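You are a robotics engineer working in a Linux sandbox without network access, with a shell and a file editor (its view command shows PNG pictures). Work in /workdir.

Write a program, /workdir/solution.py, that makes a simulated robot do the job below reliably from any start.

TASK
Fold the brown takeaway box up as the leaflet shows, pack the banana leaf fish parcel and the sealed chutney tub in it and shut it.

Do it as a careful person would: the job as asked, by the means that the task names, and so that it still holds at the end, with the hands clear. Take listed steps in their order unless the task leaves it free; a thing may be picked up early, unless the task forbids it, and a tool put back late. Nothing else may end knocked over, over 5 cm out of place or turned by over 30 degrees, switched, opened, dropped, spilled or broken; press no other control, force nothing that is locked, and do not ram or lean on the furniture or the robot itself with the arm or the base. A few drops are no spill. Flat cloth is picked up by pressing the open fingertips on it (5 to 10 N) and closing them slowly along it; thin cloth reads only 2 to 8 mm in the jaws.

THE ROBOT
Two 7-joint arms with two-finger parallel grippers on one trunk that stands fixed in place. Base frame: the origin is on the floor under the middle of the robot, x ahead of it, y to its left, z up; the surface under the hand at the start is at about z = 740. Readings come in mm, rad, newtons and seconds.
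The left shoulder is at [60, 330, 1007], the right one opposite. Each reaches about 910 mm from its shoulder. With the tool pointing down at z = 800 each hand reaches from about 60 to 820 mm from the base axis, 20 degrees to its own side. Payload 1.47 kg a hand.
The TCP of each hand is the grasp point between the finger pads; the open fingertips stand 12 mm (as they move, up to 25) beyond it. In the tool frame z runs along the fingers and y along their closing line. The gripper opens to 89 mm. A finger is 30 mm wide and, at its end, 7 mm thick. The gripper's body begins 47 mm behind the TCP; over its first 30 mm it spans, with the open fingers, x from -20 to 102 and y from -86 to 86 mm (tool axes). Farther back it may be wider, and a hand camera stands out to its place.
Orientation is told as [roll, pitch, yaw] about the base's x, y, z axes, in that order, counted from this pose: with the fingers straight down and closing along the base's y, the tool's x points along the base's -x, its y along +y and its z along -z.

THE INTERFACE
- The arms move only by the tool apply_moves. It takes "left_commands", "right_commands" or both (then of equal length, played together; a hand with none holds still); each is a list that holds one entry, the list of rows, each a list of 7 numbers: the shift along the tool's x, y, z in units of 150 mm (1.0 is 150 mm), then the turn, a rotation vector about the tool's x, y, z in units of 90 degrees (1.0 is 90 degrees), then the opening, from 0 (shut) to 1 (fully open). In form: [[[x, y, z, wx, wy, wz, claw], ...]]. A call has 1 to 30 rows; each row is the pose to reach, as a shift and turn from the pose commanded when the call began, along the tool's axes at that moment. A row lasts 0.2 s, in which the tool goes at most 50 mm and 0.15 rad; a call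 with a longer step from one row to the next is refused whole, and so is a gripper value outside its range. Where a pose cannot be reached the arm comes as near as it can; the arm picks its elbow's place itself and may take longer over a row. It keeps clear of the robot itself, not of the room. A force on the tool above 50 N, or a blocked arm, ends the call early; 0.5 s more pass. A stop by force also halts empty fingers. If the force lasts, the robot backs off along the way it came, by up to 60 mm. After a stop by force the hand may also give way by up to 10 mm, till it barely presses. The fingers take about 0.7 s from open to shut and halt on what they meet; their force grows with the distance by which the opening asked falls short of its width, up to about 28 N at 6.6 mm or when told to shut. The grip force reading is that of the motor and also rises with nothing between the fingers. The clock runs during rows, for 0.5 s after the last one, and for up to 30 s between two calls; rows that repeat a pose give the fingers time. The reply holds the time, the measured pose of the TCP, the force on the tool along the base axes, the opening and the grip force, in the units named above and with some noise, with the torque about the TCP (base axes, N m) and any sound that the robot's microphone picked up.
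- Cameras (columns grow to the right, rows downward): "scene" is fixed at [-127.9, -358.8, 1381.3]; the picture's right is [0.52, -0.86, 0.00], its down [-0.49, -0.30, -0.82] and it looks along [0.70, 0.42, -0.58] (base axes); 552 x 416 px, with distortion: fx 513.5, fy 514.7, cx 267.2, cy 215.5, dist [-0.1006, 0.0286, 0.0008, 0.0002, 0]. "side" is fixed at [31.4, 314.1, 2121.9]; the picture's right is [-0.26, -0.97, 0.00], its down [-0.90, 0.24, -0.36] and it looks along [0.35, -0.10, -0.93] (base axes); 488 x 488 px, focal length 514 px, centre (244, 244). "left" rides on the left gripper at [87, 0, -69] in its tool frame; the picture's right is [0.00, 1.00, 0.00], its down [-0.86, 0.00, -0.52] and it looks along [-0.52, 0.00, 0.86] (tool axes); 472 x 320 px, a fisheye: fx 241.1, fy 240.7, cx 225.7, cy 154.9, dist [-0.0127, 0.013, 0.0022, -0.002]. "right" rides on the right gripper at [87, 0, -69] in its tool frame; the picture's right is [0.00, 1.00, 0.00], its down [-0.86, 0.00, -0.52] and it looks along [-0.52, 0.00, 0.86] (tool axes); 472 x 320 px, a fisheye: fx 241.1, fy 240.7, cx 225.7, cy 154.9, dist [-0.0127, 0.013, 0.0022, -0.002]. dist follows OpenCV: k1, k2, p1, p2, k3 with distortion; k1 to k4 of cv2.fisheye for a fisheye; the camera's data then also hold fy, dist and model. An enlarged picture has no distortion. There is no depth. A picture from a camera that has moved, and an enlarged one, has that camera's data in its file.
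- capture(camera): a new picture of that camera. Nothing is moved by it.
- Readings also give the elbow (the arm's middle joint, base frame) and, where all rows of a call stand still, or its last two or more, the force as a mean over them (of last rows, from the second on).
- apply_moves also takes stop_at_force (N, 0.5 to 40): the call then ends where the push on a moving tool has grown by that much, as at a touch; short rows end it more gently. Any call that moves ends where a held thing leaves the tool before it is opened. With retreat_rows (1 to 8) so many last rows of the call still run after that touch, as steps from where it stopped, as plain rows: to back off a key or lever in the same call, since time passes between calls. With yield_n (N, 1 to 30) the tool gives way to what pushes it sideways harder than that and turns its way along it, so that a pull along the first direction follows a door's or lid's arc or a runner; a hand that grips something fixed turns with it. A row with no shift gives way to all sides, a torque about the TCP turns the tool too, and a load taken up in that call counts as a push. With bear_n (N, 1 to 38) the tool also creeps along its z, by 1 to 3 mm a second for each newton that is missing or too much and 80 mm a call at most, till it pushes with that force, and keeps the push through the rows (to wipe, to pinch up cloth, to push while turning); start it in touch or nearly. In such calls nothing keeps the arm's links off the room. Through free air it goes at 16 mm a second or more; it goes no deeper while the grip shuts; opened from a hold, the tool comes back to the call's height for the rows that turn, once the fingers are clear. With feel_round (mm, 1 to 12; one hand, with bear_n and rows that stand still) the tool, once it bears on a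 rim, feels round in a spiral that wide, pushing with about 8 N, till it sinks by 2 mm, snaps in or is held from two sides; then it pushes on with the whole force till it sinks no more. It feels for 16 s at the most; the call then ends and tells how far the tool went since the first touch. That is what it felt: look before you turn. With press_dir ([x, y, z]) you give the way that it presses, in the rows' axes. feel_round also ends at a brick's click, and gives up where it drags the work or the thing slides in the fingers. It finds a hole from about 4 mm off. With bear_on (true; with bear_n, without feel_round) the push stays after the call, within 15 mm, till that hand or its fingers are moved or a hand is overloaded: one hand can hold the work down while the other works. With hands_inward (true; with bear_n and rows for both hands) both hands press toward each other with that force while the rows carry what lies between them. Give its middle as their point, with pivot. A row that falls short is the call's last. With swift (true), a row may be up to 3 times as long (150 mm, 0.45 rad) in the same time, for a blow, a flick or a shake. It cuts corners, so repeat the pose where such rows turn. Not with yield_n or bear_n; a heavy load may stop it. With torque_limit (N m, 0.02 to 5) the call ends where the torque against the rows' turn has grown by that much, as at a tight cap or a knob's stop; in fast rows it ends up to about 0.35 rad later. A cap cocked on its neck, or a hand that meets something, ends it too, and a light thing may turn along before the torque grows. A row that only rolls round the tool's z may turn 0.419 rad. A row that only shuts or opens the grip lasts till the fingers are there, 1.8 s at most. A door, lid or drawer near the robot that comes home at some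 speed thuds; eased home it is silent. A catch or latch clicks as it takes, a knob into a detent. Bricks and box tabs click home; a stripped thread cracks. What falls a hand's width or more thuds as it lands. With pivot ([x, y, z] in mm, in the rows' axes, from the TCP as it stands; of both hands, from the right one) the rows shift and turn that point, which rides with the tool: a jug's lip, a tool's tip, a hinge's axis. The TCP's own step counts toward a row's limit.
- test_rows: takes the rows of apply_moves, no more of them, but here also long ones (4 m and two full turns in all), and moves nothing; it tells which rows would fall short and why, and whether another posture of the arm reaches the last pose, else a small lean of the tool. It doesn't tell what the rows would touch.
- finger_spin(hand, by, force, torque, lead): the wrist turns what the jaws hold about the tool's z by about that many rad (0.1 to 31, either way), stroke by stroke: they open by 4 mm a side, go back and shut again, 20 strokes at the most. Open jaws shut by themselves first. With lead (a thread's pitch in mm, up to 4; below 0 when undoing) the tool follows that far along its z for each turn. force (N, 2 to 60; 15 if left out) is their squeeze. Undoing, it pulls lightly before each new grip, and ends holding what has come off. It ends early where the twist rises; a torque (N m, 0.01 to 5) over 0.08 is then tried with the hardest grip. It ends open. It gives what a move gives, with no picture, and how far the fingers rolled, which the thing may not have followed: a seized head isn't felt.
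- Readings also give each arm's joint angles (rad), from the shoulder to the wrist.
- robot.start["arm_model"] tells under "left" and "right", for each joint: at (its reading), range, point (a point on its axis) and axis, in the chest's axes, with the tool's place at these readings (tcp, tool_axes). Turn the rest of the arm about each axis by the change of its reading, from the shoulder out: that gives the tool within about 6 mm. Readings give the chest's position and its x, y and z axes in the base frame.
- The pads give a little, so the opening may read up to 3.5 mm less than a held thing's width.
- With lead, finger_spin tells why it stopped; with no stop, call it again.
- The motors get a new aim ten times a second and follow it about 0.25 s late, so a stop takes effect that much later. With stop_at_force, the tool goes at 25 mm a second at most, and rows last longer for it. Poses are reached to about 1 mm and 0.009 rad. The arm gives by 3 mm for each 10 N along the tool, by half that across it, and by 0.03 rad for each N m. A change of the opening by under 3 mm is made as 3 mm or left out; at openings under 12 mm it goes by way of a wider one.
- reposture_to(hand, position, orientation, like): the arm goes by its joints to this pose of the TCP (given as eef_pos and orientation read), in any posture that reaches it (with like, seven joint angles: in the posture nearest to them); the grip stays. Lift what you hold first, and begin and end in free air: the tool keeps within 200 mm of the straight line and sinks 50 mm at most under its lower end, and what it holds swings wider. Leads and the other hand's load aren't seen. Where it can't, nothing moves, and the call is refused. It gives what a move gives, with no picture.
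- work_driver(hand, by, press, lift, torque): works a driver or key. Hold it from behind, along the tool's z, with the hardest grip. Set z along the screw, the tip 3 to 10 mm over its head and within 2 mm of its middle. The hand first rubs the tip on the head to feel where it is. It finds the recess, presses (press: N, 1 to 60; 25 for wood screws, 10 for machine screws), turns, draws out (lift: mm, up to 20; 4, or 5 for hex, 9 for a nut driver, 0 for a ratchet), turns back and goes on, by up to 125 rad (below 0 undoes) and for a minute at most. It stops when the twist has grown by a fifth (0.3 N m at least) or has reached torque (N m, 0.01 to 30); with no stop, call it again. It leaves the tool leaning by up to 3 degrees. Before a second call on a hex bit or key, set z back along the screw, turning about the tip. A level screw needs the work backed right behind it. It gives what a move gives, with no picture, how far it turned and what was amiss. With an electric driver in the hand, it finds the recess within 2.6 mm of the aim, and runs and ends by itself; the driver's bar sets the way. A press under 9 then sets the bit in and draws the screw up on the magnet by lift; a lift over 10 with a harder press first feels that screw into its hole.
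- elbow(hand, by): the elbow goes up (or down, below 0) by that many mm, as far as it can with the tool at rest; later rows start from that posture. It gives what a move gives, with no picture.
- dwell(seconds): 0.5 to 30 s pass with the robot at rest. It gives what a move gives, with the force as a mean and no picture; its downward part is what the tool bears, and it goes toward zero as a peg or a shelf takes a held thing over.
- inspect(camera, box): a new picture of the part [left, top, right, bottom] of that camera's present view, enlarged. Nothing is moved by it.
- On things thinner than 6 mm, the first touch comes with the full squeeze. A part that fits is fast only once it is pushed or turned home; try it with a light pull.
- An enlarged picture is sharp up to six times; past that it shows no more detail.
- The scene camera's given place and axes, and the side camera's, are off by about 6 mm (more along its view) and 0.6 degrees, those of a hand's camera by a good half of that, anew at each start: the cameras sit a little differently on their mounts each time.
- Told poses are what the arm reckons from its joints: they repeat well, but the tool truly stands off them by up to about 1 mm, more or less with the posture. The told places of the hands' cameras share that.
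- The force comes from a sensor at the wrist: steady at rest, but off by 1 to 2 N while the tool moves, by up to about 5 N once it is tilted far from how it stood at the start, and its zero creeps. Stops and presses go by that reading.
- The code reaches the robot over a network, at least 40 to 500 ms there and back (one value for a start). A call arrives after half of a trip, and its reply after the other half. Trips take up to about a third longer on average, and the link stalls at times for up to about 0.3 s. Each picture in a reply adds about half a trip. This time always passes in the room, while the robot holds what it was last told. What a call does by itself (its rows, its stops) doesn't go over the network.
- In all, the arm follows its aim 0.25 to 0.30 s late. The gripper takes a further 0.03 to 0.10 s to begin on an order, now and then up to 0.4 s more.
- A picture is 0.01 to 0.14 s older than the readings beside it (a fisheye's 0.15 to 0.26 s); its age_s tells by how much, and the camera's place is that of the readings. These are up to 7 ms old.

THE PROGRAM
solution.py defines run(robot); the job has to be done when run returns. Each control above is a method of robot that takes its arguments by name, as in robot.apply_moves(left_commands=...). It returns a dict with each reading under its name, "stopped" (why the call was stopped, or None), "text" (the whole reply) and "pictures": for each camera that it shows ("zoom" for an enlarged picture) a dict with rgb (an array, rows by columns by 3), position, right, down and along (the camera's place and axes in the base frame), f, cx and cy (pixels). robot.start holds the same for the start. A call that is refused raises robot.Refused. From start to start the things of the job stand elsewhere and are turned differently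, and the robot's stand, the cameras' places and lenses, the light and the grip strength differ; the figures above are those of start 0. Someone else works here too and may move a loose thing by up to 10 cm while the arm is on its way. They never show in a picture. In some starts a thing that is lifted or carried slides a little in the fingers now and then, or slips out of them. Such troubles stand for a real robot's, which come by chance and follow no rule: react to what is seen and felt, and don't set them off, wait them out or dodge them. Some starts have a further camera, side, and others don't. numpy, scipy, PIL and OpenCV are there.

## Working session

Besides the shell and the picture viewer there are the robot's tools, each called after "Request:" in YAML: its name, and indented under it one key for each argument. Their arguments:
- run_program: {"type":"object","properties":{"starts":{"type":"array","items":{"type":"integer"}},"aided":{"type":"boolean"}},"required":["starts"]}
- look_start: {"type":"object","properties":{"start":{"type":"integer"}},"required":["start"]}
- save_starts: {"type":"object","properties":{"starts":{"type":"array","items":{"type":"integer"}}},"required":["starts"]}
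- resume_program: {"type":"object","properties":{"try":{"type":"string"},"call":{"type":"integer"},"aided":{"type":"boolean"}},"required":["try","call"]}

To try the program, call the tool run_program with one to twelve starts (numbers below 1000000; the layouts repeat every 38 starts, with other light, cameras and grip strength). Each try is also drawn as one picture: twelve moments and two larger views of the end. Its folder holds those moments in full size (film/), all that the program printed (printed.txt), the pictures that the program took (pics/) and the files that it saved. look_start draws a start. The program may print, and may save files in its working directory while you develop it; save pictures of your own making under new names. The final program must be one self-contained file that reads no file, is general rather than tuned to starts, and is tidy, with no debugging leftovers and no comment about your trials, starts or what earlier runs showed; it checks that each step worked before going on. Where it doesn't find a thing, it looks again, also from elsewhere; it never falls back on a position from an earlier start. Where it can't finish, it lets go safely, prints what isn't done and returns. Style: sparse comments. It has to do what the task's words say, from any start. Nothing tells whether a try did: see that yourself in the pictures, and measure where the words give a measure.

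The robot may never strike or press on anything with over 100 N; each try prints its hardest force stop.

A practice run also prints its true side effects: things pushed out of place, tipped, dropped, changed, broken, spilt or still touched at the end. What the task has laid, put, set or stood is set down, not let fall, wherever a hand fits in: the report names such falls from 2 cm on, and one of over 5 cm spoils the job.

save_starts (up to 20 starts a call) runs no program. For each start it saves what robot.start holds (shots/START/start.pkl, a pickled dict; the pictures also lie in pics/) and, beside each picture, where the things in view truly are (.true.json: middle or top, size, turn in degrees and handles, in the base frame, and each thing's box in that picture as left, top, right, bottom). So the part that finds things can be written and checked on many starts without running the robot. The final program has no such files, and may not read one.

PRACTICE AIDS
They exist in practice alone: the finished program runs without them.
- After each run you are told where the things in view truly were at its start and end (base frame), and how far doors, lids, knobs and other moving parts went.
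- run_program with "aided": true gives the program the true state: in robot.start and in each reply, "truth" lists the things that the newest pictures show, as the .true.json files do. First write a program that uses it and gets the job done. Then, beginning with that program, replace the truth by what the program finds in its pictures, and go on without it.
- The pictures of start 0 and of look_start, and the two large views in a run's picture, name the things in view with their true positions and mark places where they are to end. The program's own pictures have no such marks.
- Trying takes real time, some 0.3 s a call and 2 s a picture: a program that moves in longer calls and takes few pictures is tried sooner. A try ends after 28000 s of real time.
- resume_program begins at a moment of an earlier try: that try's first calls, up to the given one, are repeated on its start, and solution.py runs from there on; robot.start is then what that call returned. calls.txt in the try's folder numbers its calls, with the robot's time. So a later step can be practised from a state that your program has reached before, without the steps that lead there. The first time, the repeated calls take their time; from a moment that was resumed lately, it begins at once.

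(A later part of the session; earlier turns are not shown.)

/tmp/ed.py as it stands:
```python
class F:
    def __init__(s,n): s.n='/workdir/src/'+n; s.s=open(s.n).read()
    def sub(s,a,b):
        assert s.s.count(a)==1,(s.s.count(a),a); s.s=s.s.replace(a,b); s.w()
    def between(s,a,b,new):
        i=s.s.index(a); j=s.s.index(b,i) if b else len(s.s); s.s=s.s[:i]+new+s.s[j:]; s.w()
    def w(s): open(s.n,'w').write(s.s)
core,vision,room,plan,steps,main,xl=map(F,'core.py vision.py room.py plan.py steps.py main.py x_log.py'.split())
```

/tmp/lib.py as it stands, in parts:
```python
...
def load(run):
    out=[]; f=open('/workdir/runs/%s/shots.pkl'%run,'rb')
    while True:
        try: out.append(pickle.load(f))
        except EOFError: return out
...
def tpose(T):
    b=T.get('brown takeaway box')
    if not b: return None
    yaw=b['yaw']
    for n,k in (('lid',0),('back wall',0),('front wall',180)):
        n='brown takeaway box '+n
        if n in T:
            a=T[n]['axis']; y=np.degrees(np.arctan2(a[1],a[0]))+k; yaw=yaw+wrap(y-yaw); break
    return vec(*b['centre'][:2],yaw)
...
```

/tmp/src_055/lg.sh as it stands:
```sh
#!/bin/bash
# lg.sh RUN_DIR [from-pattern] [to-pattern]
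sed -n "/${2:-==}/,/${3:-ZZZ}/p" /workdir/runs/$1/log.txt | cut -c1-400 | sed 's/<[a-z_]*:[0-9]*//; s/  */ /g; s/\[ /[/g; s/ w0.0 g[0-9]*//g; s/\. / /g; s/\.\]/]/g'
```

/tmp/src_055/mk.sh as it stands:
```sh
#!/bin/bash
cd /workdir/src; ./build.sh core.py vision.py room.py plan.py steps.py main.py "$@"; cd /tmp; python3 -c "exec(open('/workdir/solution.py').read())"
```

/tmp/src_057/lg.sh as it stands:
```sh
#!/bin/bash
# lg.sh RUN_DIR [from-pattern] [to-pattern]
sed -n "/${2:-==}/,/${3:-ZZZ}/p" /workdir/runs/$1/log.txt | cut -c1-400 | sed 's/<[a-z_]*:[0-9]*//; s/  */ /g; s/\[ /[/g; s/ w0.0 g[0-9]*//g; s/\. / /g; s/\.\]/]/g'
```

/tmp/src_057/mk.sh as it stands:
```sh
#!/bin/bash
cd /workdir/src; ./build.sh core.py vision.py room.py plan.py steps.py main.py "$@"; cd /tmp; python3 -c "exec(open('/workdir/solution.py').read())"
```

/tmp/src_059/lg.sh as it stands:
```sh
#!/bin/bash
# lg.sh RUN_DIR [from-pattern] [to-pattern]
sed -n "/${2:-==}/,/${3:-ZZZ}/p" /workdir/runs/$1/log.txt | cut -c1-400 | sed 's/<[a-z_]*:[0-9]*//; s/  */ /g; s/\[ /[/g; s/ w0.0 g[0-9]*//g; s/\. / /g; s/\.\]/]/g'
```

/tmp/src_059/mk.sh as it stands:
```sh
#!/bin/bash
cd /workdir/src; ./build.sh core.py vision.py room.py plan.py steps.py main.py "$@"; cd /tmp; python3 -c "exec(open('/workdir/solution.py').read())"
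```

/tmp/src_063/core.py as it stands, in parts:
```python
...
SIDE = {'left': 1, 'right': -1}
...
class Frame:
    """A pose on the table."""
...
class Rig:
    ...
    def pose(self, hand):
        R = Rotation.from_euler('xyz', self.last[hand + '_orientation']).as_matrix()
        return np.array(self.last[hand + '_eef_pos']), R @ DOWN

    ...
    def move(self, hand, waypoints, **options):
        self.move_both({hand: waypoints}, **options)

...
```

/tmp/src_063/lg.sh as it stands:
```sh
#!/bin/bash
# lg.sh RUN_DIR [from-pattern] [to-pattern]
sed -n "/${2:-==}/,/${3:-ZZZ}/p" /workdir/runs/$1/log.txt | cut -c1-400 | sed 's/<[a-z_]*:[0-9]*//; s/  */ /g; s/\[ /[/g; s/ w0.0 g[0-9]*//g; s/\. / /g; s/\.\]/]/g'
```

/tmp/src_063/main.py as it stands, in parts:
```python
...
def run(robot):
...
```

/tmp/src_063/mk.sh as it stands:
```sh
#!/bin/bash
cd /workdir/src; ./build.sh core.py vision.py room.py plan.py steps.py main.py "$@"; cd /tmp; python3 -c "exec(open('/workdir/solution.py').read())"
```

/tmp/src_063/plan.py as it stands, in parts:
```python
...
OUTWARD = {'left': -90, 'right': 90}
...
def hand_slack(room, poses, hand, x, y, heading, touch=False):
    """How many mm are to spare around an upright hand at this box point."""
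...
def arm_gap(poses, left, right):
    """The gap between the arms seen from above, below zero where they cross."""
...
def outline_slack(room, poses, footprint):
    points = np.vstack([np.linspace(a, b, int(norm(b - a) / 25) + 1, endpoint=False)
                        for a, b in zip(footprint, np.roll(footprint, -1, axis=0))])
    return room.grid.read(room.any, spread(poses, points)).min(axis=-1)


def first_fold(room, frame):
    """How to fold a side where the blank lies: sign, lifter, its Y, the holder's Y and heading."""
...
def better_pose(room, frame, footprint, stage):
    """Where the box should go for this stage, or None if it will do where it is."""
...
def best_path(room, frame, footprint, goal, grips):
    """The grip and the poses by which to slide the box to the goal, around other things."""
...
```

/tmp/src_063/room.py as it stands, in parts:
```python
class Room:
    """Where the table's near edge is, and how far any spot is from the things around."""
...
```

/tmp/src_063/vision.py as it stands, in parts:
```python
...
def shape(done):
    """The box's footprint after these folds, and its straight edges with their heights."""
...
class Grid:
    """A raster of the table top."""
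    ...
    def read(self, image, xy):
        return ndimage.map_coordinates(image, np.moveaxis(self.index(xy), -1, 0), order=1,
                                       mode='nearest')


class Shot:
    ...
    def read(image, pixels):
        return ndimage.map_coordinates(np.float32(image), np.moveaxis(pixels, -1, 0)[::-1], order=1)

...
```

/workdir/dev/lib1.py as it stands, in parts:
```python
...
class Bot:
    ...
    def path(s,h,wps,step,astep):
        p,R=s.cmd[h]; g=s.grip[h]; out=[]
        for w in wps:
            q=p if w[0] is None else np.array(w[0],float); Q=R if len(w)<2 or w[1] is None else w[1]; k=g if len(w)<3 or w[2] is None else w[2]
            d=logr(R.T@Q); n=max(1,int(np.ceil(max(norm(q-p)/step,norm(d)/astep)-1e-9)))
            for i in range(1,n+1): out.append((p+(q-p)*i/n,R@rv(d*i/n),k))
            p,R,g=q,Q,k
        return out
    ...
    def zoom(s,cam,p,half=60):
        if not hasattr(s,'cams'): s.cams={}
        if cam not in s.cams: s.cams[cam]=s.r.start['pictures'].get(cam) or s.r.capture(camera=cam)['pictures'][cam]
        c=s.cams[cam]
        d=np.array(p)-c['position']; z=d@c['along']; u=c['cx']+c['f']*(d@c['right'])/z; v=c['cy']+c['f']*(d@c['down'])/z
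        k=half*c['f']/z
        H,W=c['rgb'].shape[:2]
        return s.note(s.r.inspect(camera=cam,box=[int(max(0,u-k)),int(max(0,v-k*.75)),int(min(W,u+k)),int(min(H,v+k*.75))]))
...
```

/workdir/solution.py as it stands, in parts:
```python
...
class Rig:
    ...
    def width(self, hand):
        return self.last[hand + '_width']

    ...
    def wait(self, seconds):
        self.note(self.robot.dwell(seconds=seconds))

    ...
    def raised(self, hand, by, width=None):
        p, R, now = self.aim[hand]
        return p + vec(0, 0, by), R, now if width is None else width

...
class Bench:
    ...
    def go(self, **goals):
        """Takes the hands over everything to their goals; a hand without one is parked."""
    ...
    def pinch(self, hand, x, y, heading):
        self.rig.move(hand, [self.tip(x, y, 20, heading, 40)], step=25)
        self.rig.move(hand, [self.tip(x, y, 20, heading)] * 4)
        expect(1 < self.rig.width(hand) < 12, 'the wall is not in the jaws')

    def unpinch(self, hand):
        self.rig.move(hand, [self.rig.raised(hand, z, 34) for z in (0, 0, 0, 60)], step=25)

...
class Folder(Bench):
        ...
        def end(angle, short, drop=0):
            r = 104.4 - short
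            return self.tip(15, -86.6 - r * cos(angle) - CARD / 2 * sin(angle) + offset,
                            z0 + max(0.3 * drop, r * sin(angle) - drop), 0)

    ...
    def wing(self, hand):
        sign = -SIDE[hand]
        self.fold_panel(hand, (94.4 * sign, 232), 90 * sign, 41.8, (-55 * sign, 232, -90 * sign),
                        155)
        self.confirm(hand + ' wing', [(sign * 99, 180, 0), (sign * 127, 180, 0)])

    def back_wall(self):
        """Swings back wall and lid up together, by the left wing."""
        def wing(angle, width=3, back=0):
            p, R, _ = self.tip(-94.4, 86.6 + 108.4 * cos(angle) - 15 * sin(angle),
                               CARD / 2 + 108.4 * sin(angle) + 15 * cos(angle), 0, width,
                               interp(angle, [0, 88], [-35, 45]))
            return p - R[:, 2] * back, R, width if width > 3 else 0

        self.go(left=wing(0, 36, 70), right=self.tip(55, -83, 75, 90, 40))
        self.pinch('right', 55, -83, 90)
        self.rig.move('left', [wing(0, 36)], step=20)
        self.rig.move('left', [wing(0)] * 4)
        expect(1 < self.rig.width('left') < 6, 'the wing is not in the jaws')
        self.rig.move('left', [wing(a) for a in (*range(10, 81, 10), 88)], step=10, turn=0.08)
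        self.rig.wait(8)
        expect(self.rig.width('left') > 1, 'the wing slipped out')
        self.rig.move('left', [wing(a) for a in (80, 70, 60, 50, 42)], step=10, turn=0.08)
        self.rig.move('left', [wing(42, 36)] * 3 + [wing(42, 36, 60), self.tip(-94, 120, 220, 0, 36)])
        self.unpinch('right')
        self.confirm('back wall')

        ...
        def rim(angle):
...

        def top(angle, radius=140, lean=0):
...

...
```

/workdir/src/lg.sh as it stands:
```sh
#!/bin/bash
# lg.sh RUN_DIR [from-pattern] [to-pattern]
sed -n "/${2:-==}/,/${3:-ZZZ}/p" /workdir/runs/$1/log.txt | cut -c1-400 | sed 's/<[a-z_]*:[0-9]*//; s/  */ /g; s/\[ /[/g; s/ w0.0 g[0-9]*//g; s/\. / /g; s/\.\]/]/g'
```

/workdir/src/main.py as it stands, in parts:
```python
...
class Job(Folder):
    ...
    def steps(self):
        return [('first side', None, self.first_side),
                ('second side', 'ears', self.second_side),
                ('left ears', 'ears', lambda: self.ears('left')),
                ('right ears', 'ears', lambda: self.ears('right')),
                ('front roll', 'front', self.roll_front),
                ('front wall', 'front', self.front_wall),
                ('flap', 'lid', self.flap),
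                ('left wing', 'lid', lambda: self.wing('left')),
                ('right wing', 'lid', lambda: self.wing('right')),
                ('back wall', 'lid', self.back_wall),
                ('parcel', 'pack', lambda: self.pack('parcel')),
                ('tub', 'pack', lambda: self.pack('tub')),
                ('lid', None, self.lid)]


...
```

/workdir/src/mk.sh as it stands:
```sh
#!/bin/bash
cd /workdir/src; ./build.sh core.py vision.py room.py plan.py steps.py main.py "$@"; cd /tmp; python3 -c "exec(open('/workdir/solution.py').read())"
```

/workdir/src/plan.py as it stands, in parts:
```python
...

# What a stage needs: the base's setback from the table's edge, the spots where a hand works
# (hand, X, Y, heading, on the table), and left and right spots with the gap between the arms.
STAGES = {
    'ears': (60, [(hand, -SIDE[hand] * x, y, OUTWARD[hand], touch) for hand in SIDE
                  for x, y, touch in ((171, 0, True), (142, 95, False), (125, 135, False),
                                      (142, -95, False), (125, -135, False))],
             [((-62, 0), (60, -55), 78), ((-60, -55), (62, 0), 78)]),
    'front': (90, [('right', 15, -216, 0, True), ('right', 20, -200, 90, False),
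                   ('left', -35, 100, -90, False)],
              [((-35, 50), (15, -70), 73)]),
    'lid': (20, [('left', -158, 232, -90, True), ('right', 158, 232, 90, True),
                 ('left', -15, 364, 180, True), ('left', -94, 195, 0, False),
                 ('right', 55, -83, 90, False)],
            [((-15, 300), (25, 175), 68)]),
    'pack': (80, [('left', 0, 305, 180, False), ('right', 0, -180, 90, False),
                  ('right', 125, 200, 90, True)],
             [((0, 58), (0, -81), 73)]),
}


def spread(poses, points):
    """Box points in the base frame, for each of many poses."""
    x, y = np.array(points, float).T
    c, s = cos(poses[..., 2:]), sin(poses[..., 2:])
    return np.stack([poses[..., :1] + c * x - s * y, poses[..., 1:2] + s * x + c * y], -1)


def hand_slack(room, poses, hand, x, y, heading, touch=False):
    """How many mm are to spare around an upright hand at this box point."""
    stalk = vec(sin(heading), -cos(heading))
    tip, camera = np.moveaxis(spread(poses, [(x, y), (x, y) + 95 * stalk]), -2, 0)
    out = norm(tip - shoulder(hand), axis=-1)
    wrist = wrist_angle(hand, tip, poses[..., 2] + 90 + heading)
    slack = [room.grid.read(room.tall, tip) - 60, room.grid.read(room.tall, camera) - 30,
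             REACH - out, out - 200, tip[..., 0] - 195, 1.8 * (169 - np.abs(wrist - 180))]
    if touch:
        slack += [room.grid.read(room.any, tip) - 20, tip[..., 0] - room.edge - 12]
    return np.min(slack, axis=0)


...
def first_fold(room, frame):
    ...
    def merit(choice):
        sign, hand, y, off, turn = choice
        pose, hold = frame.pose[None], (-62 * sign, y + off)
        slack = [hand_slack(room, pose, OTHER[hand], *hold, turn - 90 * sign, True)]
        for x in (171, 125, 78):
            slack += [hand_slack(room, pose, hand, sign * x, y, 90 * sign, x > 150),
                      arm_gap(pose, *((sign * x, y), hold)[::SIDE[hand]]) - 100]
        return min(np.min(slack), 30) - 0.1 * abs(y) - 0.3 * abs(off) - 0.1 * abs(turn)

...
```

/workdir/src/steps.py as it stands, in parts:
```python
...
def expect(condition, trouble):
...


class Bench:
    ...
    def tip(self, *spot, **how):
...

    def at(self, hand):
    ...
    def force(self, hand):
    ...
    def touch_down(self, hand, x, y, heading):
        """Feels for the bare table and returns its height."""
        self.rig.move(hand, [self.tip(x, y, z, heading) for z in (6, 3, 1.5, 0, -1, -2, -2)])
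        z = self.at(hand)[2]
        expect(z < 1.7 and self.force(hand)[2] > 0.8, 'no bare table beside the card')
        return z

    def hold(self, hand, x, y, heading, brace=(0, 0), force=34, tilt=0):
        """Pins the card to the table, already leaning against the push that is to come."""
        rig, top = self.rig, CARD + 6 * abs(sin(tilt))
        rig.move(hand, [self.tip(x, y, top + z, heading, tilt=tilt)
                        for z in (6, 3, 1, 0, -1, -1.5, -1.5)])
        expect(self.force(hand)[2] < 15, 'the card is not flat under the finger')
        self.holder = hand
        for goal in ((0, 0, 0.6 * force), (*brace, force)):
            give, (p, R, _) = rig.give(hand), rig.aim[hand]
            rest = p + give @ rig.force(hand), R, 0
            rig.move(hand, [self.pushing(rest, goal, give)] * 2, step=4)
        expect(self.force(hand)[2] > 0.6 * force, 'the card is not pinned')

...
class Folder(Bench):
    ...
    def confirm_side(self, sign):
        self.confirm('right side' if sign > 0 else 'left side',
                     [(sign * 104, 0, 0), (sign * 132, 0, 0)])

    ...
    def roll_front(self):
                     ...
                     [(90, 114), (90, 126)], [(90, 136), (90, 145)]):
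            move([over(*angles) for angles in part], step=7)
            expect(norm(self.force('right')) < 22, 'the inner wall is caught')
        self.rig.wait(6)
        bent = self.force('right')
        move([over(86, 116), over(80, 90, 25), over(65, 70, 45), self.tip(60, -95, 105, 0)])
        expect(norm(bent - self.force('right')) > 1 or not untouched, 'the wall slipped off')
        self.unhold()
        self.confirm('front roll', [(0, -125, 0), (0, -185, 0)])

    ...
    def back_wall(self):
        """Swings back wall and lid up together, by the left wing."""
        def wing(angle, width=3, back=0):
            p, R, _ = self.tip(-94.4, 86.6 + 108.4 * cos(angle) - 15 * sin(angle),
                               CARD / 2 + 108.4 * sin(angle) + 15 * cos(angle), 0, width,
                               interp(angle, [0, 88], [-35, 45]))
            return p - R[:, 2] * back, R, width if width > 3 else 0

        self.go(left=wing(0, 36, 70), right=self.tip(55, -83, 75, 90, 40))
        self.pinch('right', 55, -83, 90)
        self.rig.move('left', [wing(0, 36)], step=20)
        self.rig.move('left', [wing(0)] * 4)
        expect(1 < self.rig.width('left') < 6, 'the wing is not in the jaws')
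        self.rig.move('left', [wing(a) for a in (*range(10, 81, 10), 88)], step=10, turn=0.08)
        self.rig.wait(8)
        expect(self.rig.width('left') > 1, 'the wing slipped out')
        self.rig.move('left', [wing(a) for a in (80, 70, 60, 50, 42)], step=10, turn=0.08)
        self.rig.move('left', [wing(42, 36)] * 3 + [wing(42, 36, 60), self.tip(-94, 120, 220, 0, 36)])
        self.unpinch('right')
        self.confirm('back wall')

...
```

```bash
cd /workdir; cat > /tmp/e.py <<'E'
exec(open('/tmp/ed.py').read())
plan.between("# What a stage needs","def spread",'''# What a stage needs: the base's setback from the table's edge, the spots where a hand works
# (hand, X, Y, heading, lowest Z), and left and right spots with the gap between the arms.
STAGES = {
    'ears': (60, [(hand, -SIDE[hand] * x, y, OUTWARD[hand], z) for hand in SIDE
                  for x, y, z in ((171, 0, 0), (142, 95, 8), (125, 135, 8),
                                  (142, -95, 8), (125, -135, 8))],
             [((-62, 0), (60, -55), 78), ((-60, -55), (62, 0), 78)]),
    'front': (90, [('right', 15, -216, 0, 0), ('right', 20, -200, 90), ('left', -35, 100, -90)],
              [((-35, 50), (15, -70), 73)]),
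    'lid': (20, [('left', -158, 232, -90, 0), ('right', 158, 232, 90, 0), ('left', -15, 364, 180, 0),
                 ('left', -94, 195, 0), ('right', 55, -83, 90)],
            [((-15, 300), (25, 175), 68)]),
    'pack': (80, [('left', 0, 305, 180), ('right', 0, -180, 90), ('right', 125, 200, 90, 0)],
             [((0, 58), (0, -81), 73)]),
}


''')
plan.sub("heading, touch=False):","heading, z=20):")
plan.sub('''    if touch:
        slack += [room.grid.read(room.any, tip) - 20, tip[..., 0] - room.edge - 12]
''','''    if z < 20:
        slack.append(room.grid.read(room.any, tip) - 20)
    if z == 0:
        slack.append(tip[..., 0] - room.edge - 12)
''')
plan.sub("turn - 90 * sign, True)]\n        for x in (171, 125, 78):","turn - 90 * sign, 0)]\n        for x, z in ((171, 0), (125, 40), (78, 25)):")
plan.sub("90 * sign, x > 150)","90 * sign, z)")
steps.between("        self.rig.move(hand, [self.tip(x, y, z, heading) for z in (6, 3, 1.5","    def hold",'''        for heights in ((6, 3, 1.5, 0, -1, -2, -2), (-3, -3.5, -3.5)):
            self.rig.move(hand, [self.tip(x, y, z, heading) for z in heights])
            if self.force(hand)[2] > 1.5:
                break
        z = self.at(hand)[2]
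        expect(z < 1.7 and self.force(hand)[2] > 1.5, 'no bare table beside the card')
        return z

''')
E
python3 /tmp/e.py; cat > /tmp/v3.py <<'E'
exec(open('/tmp/lib.py').read())
import glob
from multiprocessing import Pool
def slackof(room,box,fp,stage):
    poses=box.pose[None]; setback,spots,pairs=STAGES[stage]
    return np.min([outline_slack(room, poses, fp), poses[:, 0] - room.edge - setback]+[hand_slack(room, poses, *spot) for spot in spots]+[arm_gap(poses, l, r) - gap for l, r, gap in pairs])
def one(run):
    edge,a,t=pickle.load(open(run+'/room.pkl','rb')); room=Room.__new__(Room); room.grid=Grid(4); room.edge=edge; room.any=np.float32(a); room.tall=np.float32(t)
    f=open(run+'/states.pkl','rb'); box=Frame(*pickle.load(f)['box']); o=[]
    done={'right side' if first_fold(room,box)[0]>0 else 'left side'}
    for stage,add in (('ears',['right side','left side']),('front',['front roll','front wall']),('lid',['flap','left wing','right wing','back wall']),('pack',[])):
        fp=shape(done)[0]; g=better_pose(room,box,fp,stage); s=''
        if g is not None:
            grips=[(h,0,-83,OUTWARD[h]) for h in SIDE] if 'front wall' in done else [(h,99*s,0,hd) for h in SIDE for hd in (0,180) for n,s in (('right',1),('left',-1)) if n+' side' in done]
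            gr,p=best_path(room,box,fp,g,grips); box=Frame(*g); s='o%.0f h%.0f'%(outline_slack(room,p,fp).min(),hand_slack(room,p,*gr).min())
        o.append('%s s%.0f %s'%(box.pose.astype(int),slackof(room,box,fp,stage),s))
        done|=set(add)
    return '%2d %d '%(int(run.split('start')[1])%38,edge)+' | '.join(o)
runs={}
for r in sorted(glob.glob('/workdir/runs/05[789]_*')+glob.glob('/workdir/runs/06[235]_*')):
    if os.path.exists(r+'/states.pkl') and os.path.exists(r+'/room.pkl'): runs[int(r.split('start')[1])%38]=r
with Pool(4) as p:
    for l in p.map(one,[runs[k] for k in sorted(runs)]): print(l.replace('  ',' ').replace('[ ','['))
E
time python3 /tmp/v3.py
```

```text
 0 298 [430 90 -90] s23 o13 h24 | [550 80 -90] s18 o43 h79 | [340 80 -82] s20 o45 h33 | [400 60 -82] s19 o65 h33
 1 198 [477 179 -88] s28 | [480 80 -90] s22 o29 h134 | [320 60 -90] s18 o30 h40 | [400 60 -82] s18 o18 h40
 2 298 [460 80 -90] s40 o11 h182 | [550 80 -90] s18 o30 h103 | [340 80 -86] s18 o24 h41 | [400 60 -82] s19 o109 h41
 3 246 [420 60 -90] s24 o39 h26 | [500 80 -90] s21 o92 h109 | [300 50 -90] s22 o65 h22 | [400 60 -82] s19 o76 h22
 4 250 [430 110 -90] s21 o12 h127 | [500 80 -90] s21 o52 h104 | [320 60 -90] s18 o54 h40 | [400 60 -82] s19 o43 h40
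 5 298 [460 120 -90] s19 o16 h106 | [550 80 -90] s18 o34 h89 | [340 80 -86] s18 o24 h41 | [400 60 -82] s19 o40 h41
 6 246 [360 20 -90] s30 o15 h43 | [500 60 -90] s22 o22 h75 | [320 60 -90] s18 o22 h40 | [400 60 -82] s19 o46 h40
 7 250 [450 200 -90] s23 o12 h191 | [500 150 -82] s21 o25 h191 | [370 120 -74] s22 o21 h32 | [390 120 -74] s21 o22 h32
 8 198 [470 130 -90] s21 o9 h158 | [470 130 -90] s15 | [340 80 -86] s18 o21 h41 | [400 60 -82] s19 o35 h41
 9 298 [510 150 -90] s21 o18 h53 | [550 80 -90] s18 o33 h140 | [370 100 -78] s20 o26 h36 | [400 80 -78] s22 o65 h36
10 250 [360 50 -90] s18 o24 h22 | [500 30 -90] s21 o24 h24 | [300 20 -90] s21 o30 h22 | [400 50 -82] s20 o24 h22
11 246 [470 130 -90] s19 o30 h128 | [500 80 -90] s21 o37 h146 | [360 100 -82] s18 o33 h41 | [390 80 -82] s16 o53 h41
12 298 [498 126 -99] s32 | [550 80 -90] s18 o48 h192 | [360 80 -82] s18 o41 h37 | [400 60 -82] s19 o69 h37
13 350 [500 160 -90] s19 o11 h175 | [600 80 -86] s21 o21 h151 | [390 90 -74] s18 o23 h30 | [440 70 -74] s9 o29 h30
14 298 [490 150 -90] s22 o18 h173 | [550 80 -90] s18 o25 h192 | [360 80 -82] s21 o26 h37 | [400 60 -82] s19 o22 h37
15 298 [460 80 -90] s45 o15 h54 | [550 70 -90] s18 o18 h109 | [340 80 -86] s18 o18 h41 | [400 60 -82] s19 o109 h41
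16 246 [450 210 -90] s21 o54 h78 | [500 130 -86] s19 o28 h120 | [340 100 -82] s19 o17 h37 | [390 110 -78] s17 o18 h37
17 346 [520 30 -90] s22 o32 h145 | [600 50 -90] s19 o40 h105 | [380 40 -74] s14 o24 h71 | [440 40 -70] s13 o68 h71
18 246 [410 160 -90] s20 o13 h107 | [500 100 -90] s18 o21 h157 | [370 100 -78] s22 o22 h36 | [390 80 -78] s19 o22 h36
19 202 [500 150 -90] s20 o27 h112 | [500 80 -90] s21 o37 h144 | [360 80 -82] s21 o38 h37 | [400 60 -82] s19 o27 h37
20 250 [400 170 -94] s16 o6 h57 | [500 90 -90] s19 o23 h152 | [340 80 -86] s18 o17 h41 | [390 90 -78] s19 o18 h38
21 298 [500 160 -90] s24 o51 h138 | [550 80 -90] s18 o29 h173 | [360 80 -82] s21 o24 h37 | [400 60 -82] s19 o27 h37
22 198 [420 200 -90] s17 o50 h47 | [450 140 -86] s20 o24 h100 | [290 120 -82] s17 o19 h13 | [390 140 -74] s17 o20 h13
23 246 [470 20 -90] s19 o50 h29 | [500 80 -90] s21 o42 h69 | [320 60 -90] s18 o41 h40 | [400 60 -82] s19 o58 h40
24 246 [420 210 -90] s23 o26 h144 | [500 130 -86] s19 o20 h147 | [330 110 -82] s17 o16 h36 | [390 120 -74] s21 o20 h36
25 198 [414 26 -85] s11 | [450 40 -90] s22 o16 h27 | [300 50 -90] s20 o16 h22 | [390 50 -86] s15 o31 h22
26 198 [380 80 -90] s23 o30 h60 | [450 80 -90] s24 o52 h114 | [310 60 -90] s19 o43 h32 | [400 60 -82] s19 o66 h32
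27 298 [490 80 -90] s25 o47 h45 | [550 70 -90] s19 o22 h87 | [340 80 -86] s18 o22 h41 | [400 60 -82] s19 o88 h41
29 298 [450 140 -90] s21 o9 h155 | [550 90 -90] s16 o23 h195 | [360 80 -82] s18 o21 h37 | [400 70 -82] s17 o17 h37
30 250 [420 200 -90] s19 o70 h70 | [500 140 -86] s17 o20 h141 | [380 120 -78] s18 o16 h42 | [380 120 -78] s9 
31 298 [470 94 -93] s19 | [550 80 -90] s18 o59 h180 | [340 80 -86] s18 o59 h41 | [400 60 -82] s19 o54 h41
32 294 [490 120 -90] s20 o33 h211 | [540 80 -90] s18 o41 h202 | [340 80 -86] s18 o40 h41 | [400 60 -82] s19 o19 h41
33 250 [470 210 -90] s20 o13 h52 | [500 120 -86] s21 o24 h138 | [350 100 -82] s18 o20 h39 | [390 100 -78] s19 o21 h39
34 302 [460 170 -90] s22 o10 h61 | [540 80 -90] s10 o16 h169 | [360 80 -82] s21 o16 h37 | [400 70 -82] s17 o18 h37
35 298 [500 160 -90] s19 o39 h153 | [550 80 -90] s18 o29 h182 | [340 80 -86] s18 o18 h41 | [400 60 -82] s19 o20 h41
36 198 [365 65 -89] s11 | [450 70 -90] s24 o36 h21 | [290  0 -82] s18 o40 h13 | [400 60 -82] s19 o52 h13
37 250 [440 140 -90] s21 o44 h60 | [500 80 -90] s21 o29 h148 | [340 100 -82] s19 o30 h37 | [400 70 -82] s17 o30 h37
real	0m15.692s
user	0m28.941s
sys	0m1.498s
```

```bash
cd /workdir; src/lg.sh 065_start73 '== tub' '== lid' | cut -c1-220; grep -c . runs/065_start73/printed.txt; grep -n 'front_wall:1028' runs/065_*/log.txt | cut -c1-170
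```

```text
== tub t=762.5
 find tub #24 1 None err None [381.0, -158.0, 760.0]
 find parcel #24 1 [402.1 96.8 98.1] err (array([0.1, -1.2]), 0) [402.0, 98.0, 757.0]
 773 hover:1168 L[-352.3 -71.2 299.6] F[0.6 -0.7 -0.2] R[256.4 -48.5 299.4] F[0.3 0.2 -0.1] w88.8 g0 el 122(-0.3,1.6) 75(-0.5,-2.5)
 784 hover:1168 L[-352.3 -71.2 299.6] F[0.5 -0.7 -0.2] R[440.7 19.7 299 ] F[-0.1 0.1 -0.2] w88.8 g0 el 122(-0.3,1.6) 10(-0.2,1.5)
 788 hover:1168 L[-352.3 -71.2 299.6] F[0.4 -0.9 0.2] R[306.4 162.7 268.4] F[0.2 -0.1 -0.1] w88.8 g0 el 122(-0.3,1.6) -1(-0.0,0.2)
 find tub #27 3 [381 -156 0] err (array([0., 2]), 69) [381.0, -158.0, 760.0]
 794 hover:1172 L[-352.3 -71.3 299.6] F[0.3 -1.2 0 ] R[212 -49.5 81.9] F[0.3 0.1 0 ] w80.0 g0 el 122(-0.3,1.6) -6(0.2,1.9)
 close tub #28 None err None [447.0, -135.0, 760.0]
 805 hover:1168 L[-352 -71.7 299.4] F[0.6 -0.7 -0.1] R[112.2 2.3 299.5] F[0.2 0.1 -0.2] w88.8 g0 el 122(-0.3,1.6) 3(-0.1,-2.5)
 816 hover:1168 L[-352 -71.7 299.4] F[0.4 -0.6 0.1] R[254.1 -14.9 298.9] F[0.3 0.2 -0.3] w88.8 g0 el 122(-0.3,1.6) -1(0.0,1.9)
 821 hover:1168 L[-352 -71.7 299.4] F[0.3 -0.7 -0.2] R[181.6 139.3 248.3] F[0.3 0.3 -0.4] w88.8 g0 el 122(-0.3,1.6) 2(0.0,0.4)
 find tub #31 3 [457 -132 0] err (array([0., -1]), 68) [457.0, -131.0, 760.0]
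 827 hover:1172 L[-352 -71.7 299.4] F[0.5 -0.9 -0.4] R[199.3 29.4 81.9] F[0.2 0.2 0 ] w80.0 g0 el 122(-0.3,1.6) 1(0.0,1.9)
 close tub #32 [457 -126 0] err [0 5] [457.0, -131.0, 760.0]
 829 pick:1180 R[194.4 30 68.8] F[0.5 0.3 -0.2] w80.0 g0 
 833 pick:1181 R[195.1 29.6 22.8] F[0.2 0.1 -0.2] w80.0 g0 
 836 pick:1182 R[195.1 29.6 15.8] F[0.3 0.2 -0.1] w50.4 g17 
 838 pick:1184 R[195.1 29.4 57.7] F[0.2 0.2 -0.9] w50.4 g17 
 840 pack:1224 R[175 -9.7 58 ] F[0.5 0.3 -0.8] w50.4 g17 
 842 pack:1224 R[175.4 -10.2 87.7] F[0.3 0.1 -0.8] w50.4 g18 
 845 pack:1224 R[44.3 4.7 87.9] F[0.5 -0.1 -0.9] w50.4 g17 
 849 set_down:1195 R[44.7 4.6 29.7] F[0.3 0.3 -0.8] w50.4 g17 
 852 set_down:1195 R[44.8 4.5 14.7] F[0.1 0.1 -0.1] w50.4 g17 
 855 set_down:1198 R[44.8 4.6 97.8] F[0.4 0 -0.3] w66.5 g0 
 862 look:802 el -1(0.1,2.5) 140(-0.4,1.6)
 fit #33 [400.5 60.3 -81.9] sup 27 moved [0.5 -0.6 0 ] err [0.5 -1.7 0 ] BW=35 IW=91 L=-1 LBE=84 LF=58 LLW=89 LS=89 RBE=85 RFE=89 RLW=92 RS=89 WT=87 
 find tub #33 1 [410.5 12.3 0 ] err (array([-0.5, -2.7]), 68) [411.0, 15.0, 759.0]
== lid t=862.2
0
runs/065_start100/log.txt:130:  437 front_wall:1028<attempt:1249 L[-35.2  50.6   2.8] F[ 0.5 -1.9 27.7] w0.0 g22 R[ 19.5 -69.   51.7] F[-0.3 -3.1  0.1] w48.4 g2 
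runs/065_start102/log.txt:122:  403 front_wall:1028<attempt:1249 L[-34.6  49.8   2.9] F[ 0.6 -0.3 25.5] w0.0 g22 R[ 19.4 -68.9  51.9] F[-0.5 -2.   0.5] w48.4 g1 
runs/065_start67/log.txt:119:  399 front_wall:1028<attempt:1249 L[-34.8  49.9   2.5] F[ 0.7 -1.  26.7] w0.0 g22 R[ 20.4 -68.5  51.9] F[ 0.3 -2.2  0.9] w48.0 g2 
runs/065_start68/log.txt:116:  415 front_wall:1028<attempt:1249 L[-35.1  51.    3.1] F[ 0.6  0.9 26.1] w0.0 g22 R[ 19.7 -68.3  51.6] F[ 0.1 -2.  -0.9] w47.9 g1 
runs/065_start69/log.txt:111:  369 front_wall:1028<attempt:1249 L[-36.3  51.4   3.1] F[-0.3 -0.5 27.7] w0.0 g17 R[ 18.9 -69.3  51.6] F[-1.1 -1.3  0.6] w48.4 g1 
runs/065_start70/log.txt:118:  406 front_wall:1028<attempt:1249 L[-34.2  51.2   2.6] F[ 0.1  0.3 27. ] w0.0 g22 R[ 20.7 -68.1  52.1] F[ 0.1 -2.1  1.5] w47.9 g1 
runs/065_start71/log.txt:117:  393 front_wall:1028<attempt:1249 L[-33.8  50.3   2.7] F[-0.5 -0.8 26.6] w0.0 g22 R[ 21.  -68.2  51.8] F[ 0.2 -2.8 -0.8] w48.3 g1 
runs/065_start72/log.txt:117:  402 front_wall:1028<attempt:1249 L[-35.   49.3   3.2] F[-0.3  0.7 26. ] w0.0 g19 R[ 18.9 -69.9  52.2] F[-0.3 -1.7  1.6] w48.8 g1 
runs/065_start73/log.txt:117:  410 front_wall:1028<attempt:1249 L[-34.1  50.3   2.5] F[-0.3  0.9 25.3] w0.0 g22 R[ 20.7 -67.8  51.7] F[ 0.2 -2.5 -0.6] w48.8 g1 
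runs/065_start74/log.txt:112:  370 front_wall:1028<attempt:1249 L[-34.1  51.2   3.3] F[ 0.3  0.4 26.3] w0.0 g22 R[ 20.7 -68.8  52. ] F[-1.  -2.4 -1.2] w48.8 g1 
runs/065_start75/log.txt:120:  407 front_wall:1028<attempt:1249 L[-35.9  51.6   2.8] F[-0.4 -1.2 26.7] w0.0 g22 R[ 21.4 -68.2  51.1] F[ 0.1 -3.  -1.2] w48.4 g2 
```

```bash
cd /workdir; ls pics dev | head -40; src/mk.sh; awk 'length>100{print FILENAME":"FNR": "$0}' solution.py; wc solution.py; python3 -m pyflakes solution.py 2>&1 | head
```

```text
--
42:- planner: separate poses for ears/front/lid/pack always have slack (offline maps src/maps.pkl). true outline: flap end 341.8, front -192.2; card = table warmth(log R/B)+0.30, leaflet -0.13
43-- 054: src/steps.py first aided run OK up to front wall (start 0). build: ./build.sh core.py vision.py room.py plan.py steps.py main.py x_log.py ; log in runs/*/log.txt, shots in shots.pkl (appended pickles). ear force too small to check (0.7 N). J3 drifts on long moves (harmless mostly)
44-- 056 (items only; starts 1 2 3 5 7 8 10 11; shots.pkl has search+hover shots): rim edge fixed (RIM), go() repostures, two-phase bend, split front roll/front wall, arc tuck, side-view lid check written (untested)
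dev:
build.sh
cam.py
e1.py
e10.py
e11.py
e12.py
e13.py
e14.py
e15.py
e16.py
e17.py
e18.py
e19.py
e2.py
e20.py
e21.py
e22.py
e23.py
e24.py
e25.py
e26.py
e27.py
e28.py
e3.py
e4.py
e5.py
e6.py
e7.py
e8.py
e9.py
fitk.py
lib0.py
lib1.py
ops0.py
ops1.py
ops2.py
ops3.py
ops4.py
ops5.py
solution.py:601:     'lid': (20, [('left', -158, 232, -90, 0), ('right', 158, 232, 90, 0), ('left', -15, 364, 180, 0),
solution.py:1000:             move([end(a, 3) for a in (24, 18, 12)] + [self.tip(15, -216, z, 0) for z in (16, z0 + 3)])
solution.py:1032:         for part in ([(-89, 34, 48, 20), (-89, 26, 47, 14)], [(-88.5, 20, 43, 9), (-88, 14, 35, 2)]):
solution.py:1080:         self.rig.move('left', [wing(42, 36)] * 3 + [wing(42, 36, 60), self.tip(-94, 120, 220, 0, 36)])
solution.py:1105:         move('left', [self.tip(0, 295, 110, 180)] + [rim(a) for a in (36, 42, 46, *range(50, 91, 5))]
solution.py:1108:         move('left', [top(*spot) for spot in ((44,), (48,), (52, 110, 5), (56, 80, 10), (60, 50, 16),
solution.py:1200:         self.rig.move('right', [self.rig.raised('right', z, 66) for z in (0, 0, 0, 10, 80)], step=20)
 1283  7516 59046 solution.py
python3.13: No module named pyflakes
```

```bash
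cd /workdir; ls pics; ls runs | head -12; ls runs/00[1-3]*/pics | head -40
```

```text
a.png
m0.png
m12.png
m24.png
m36.png
t.png
tops.png
w.png
003_start5
004_start14
005_start14
006_start14
007_start14
008_start28
009_start26
010_start26
010_start28
011_start28
012_start28
013_start28
000_left.json
000_left.png
000_right.json
000_right.png
000_scene.json
000_scene.png
000_side.json
000_side.png
001_zoom.json
001_zoom.png
002_zoom.json
002_zoom.png
003_zoom.json
003_zoom.png
004_zoom.json
004_zoom.png
005_zoom.json
005_zoom.png
006_zoom.json
006_zoom.png
```

```bash
cd /workdir; python3 - <<'E'
import cv2,glob,numpy as np
p=sorted(glob.glob('runs/003_start5/pics/*zoom.png'))
ims=[cv2.resize(cv2.imread(q),(320,240)) for q in p[:12]]
while len(ims)%4: ims.append(ims[0]*0)
cv2.imwrite('/tmp/a.png',np.vstack([np.hstack(ims[i:i+4]) for i in range(0,len(ims),4)])); print(p)
E
```

```text
['runs/003_start5/pics/001_zoom.png', 'runs/003_start5/pics/002_zoom.png', 'runs/003_start5/pics/003_zoom.png', 'runs/003_start5/pics/004_zoom.png', 'runs/003_start5/pics/005_zoom.png', 'runs/003_start5/pics/006_zoom.png']
```

View /tmp/a.png

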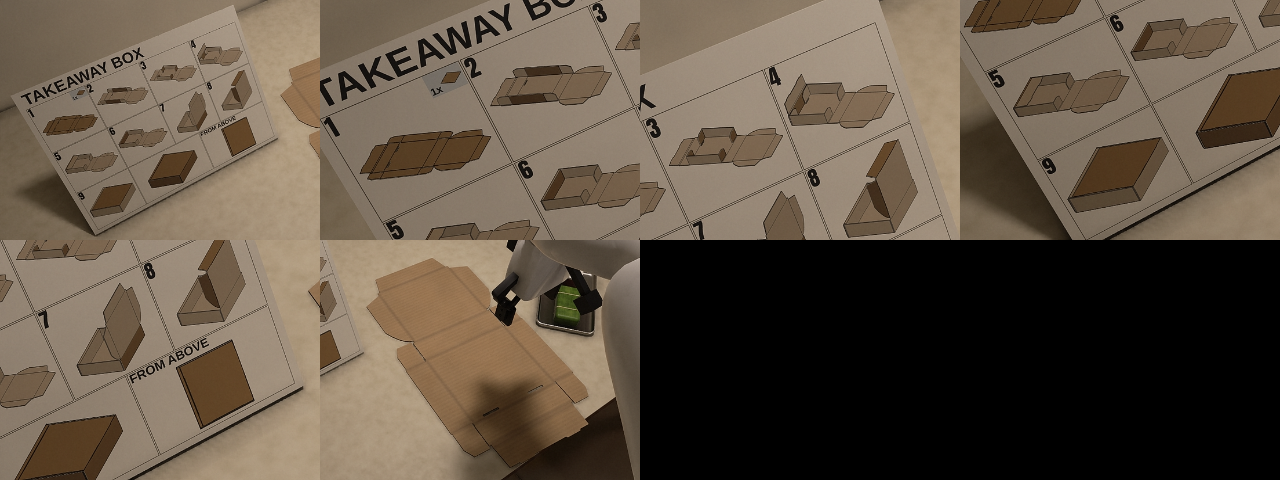

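```bash
cd /workdir; cat > /tmp/e.py <<'E'
exec(open('/tmp/ed.py').read())
plan.sub('''    'lid': (20, [('left', -158, 232, -90, 0), ('right', 158, 232, 90, 0), ('left', -15, 364, 180, 0),
                 ('left', -94, 195, 0), ('right', 55, -83, 90)],
''','''    'lid': (20, [('left', -158, 232, -90, 0), ('right', 158, 232, 90, 0),
                 ('left', -15, 364, 180, 0), ('left', -94, 195, 0), ('right', 55, -83, 90)],
''')
steps.sub('''            move([end(a, 3) for a in (24, 18, 12)] + [self.tip(15, -216, z, 0) for z in (16, z0 + 3)])
''','''            move([end(a, 3) for a in (24, 18, 12)]
                 + [self.tip(15, -216, z, 0) for z in (16, z0 + 3)])
''')
steps.sub('''        for part in ([(-89, 34, 48, 20), (-89, 26, 47, 14)], [(-88.5, 20, 43, 9), (-88, 14, 35, 2)]):
''','''        for part in ([(-89, 34, 48, 20), (-89, 26, 47, 14)],
                     [(-88.5, 20, 43, 9), (-88, 14, 35, 2)]):
''')
steps.between("        self.go(left=wing(0, 36, 70)","        self.unpinch('right')",'''        move = partial(self.rig.move, 'left')
        self.go(left=wing(0, 36, 70), right=self.tip(55, -83, 75, 90, 40))
        self.pinch('right', 55, -83, 90)
        move([wing(0, 36)], step=20)
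        move([wing(0)] * 4)
        expect(1 < self.rig.width('left') < 6, 'the wing is not in the jaws')
        move([wing(a) for a in (*range(10, 81, 10), 88)], step=10, turn=0.08)
        self.rig.wait(8)
        expect(self.rig.width('left') > 1, 'the wing slipped out')
        move([wing(a) for a in (80, 70, 60, 50, 42)], step=10, turn=0.08)
        move([wing(42, 36)] * 3 + [wing(42, 36, 60), self.tip(-94, 120, 220, 0, 36)])
''')
steps.sub('''        move('left', [self.tip(0, 295, 110, 180)] + [rim(a) for a in (36, 42, 46, *range(50, 91, 5))]
             + [top(a) for a in range(4, 41, 4)], step=25)
''','''        move('left', [self.tip(0, 295, 110, 180), *map(rim, (36, 42, 46, *range(50, 91, 5))),
                      *map(top, range(4, 41, 4))], step=25)
''')
steps.sub('''        move('left', [top(*spot) for spot in ((44,), (48,), (52, 110, 5), (56, 80, 10), (60, 50, 16),
                                              (64, 27, 21))], step=12)
''','''        move('left', [top(44), top(48), top(52, 110, 5), top(56, 80, 10), top(60, 50, 16),
                      top(64, 27, 21)], step=12)
''')
main.sub('''        self.rig.move('right', [self.rig.raised('right', z, 66) for z in (0, 0, 0, 10, 80)], step=20)
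''','''        self.rig.move('right', [self.rig.raised('right', z, 66) for z in (0, 0, 0, 10, 80)],
                      step=20)
''')
E
python3 /tmp/e.py; src/mk.sh; awk 'length>100{print FILENAME":"FNR": "$0}' solution.py; cat > /tmp/unused.py <<'E'
import ast,collections,re
s=open('/workdir/solution.py').read(); t=ast.parse(s)
names=collections.Counter(re.findall(r'[A-Za-z_]\w*',s))
for n in ast.walk(t):
    if isinstance(n,(ast.FunctionDef,ast.ClassDef)) and names[n.name]<2: print('unused',n.name)
    if isinstance(n,ast.FunctionDef):
        loads={m.id for m in ast.walk(n) if isinstance(m,ast.Name) and isinstance(m.ctx,ast.Load)}
        st={m.id for m in ast.walk(n) if isinstance(m,ast.Name) and isinstance(m.ctx,ast.Store)}|{a.arg for a in n.args.args}
        u=st-loads-{'_','self'}
        if u: print(n.name,u)
for n in t.body:
    if isinstance(n,ast.Assign):
        for m in ast.walk(n.targets[0]):
            if isinstance(m,ast.Name) and names[m.id]<2: print('unused',m.id)
    if isinstance(n,(ast.Import,ast.ImportFrom)):
        for a in n.names:
            if names[a.asname or a.name]<2: print('unused',a.name)
E
python3 /tmp/unused.py; tail -15 solution.py; cp -r src /tmp/src_066
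```

```text
                ('back wall', 'lid', self.back_wall),
                ('parcel', 'pack', lambda: self.pack('parcel')),
                ('tub', 'pack', lambda: self.pack('tub')),
                ('lid', None, self.lid)]


def run(robot):
    job = Job(robot)
    steps = job.steps()
    while steps and job.attempt(*steps[0]):
        steps.pop(0)
    with suppress(Failed, robot.Refused):
        job.go()
    if steps:
        print('Not done:', ', '.join(name for name, *_ in steps))
```

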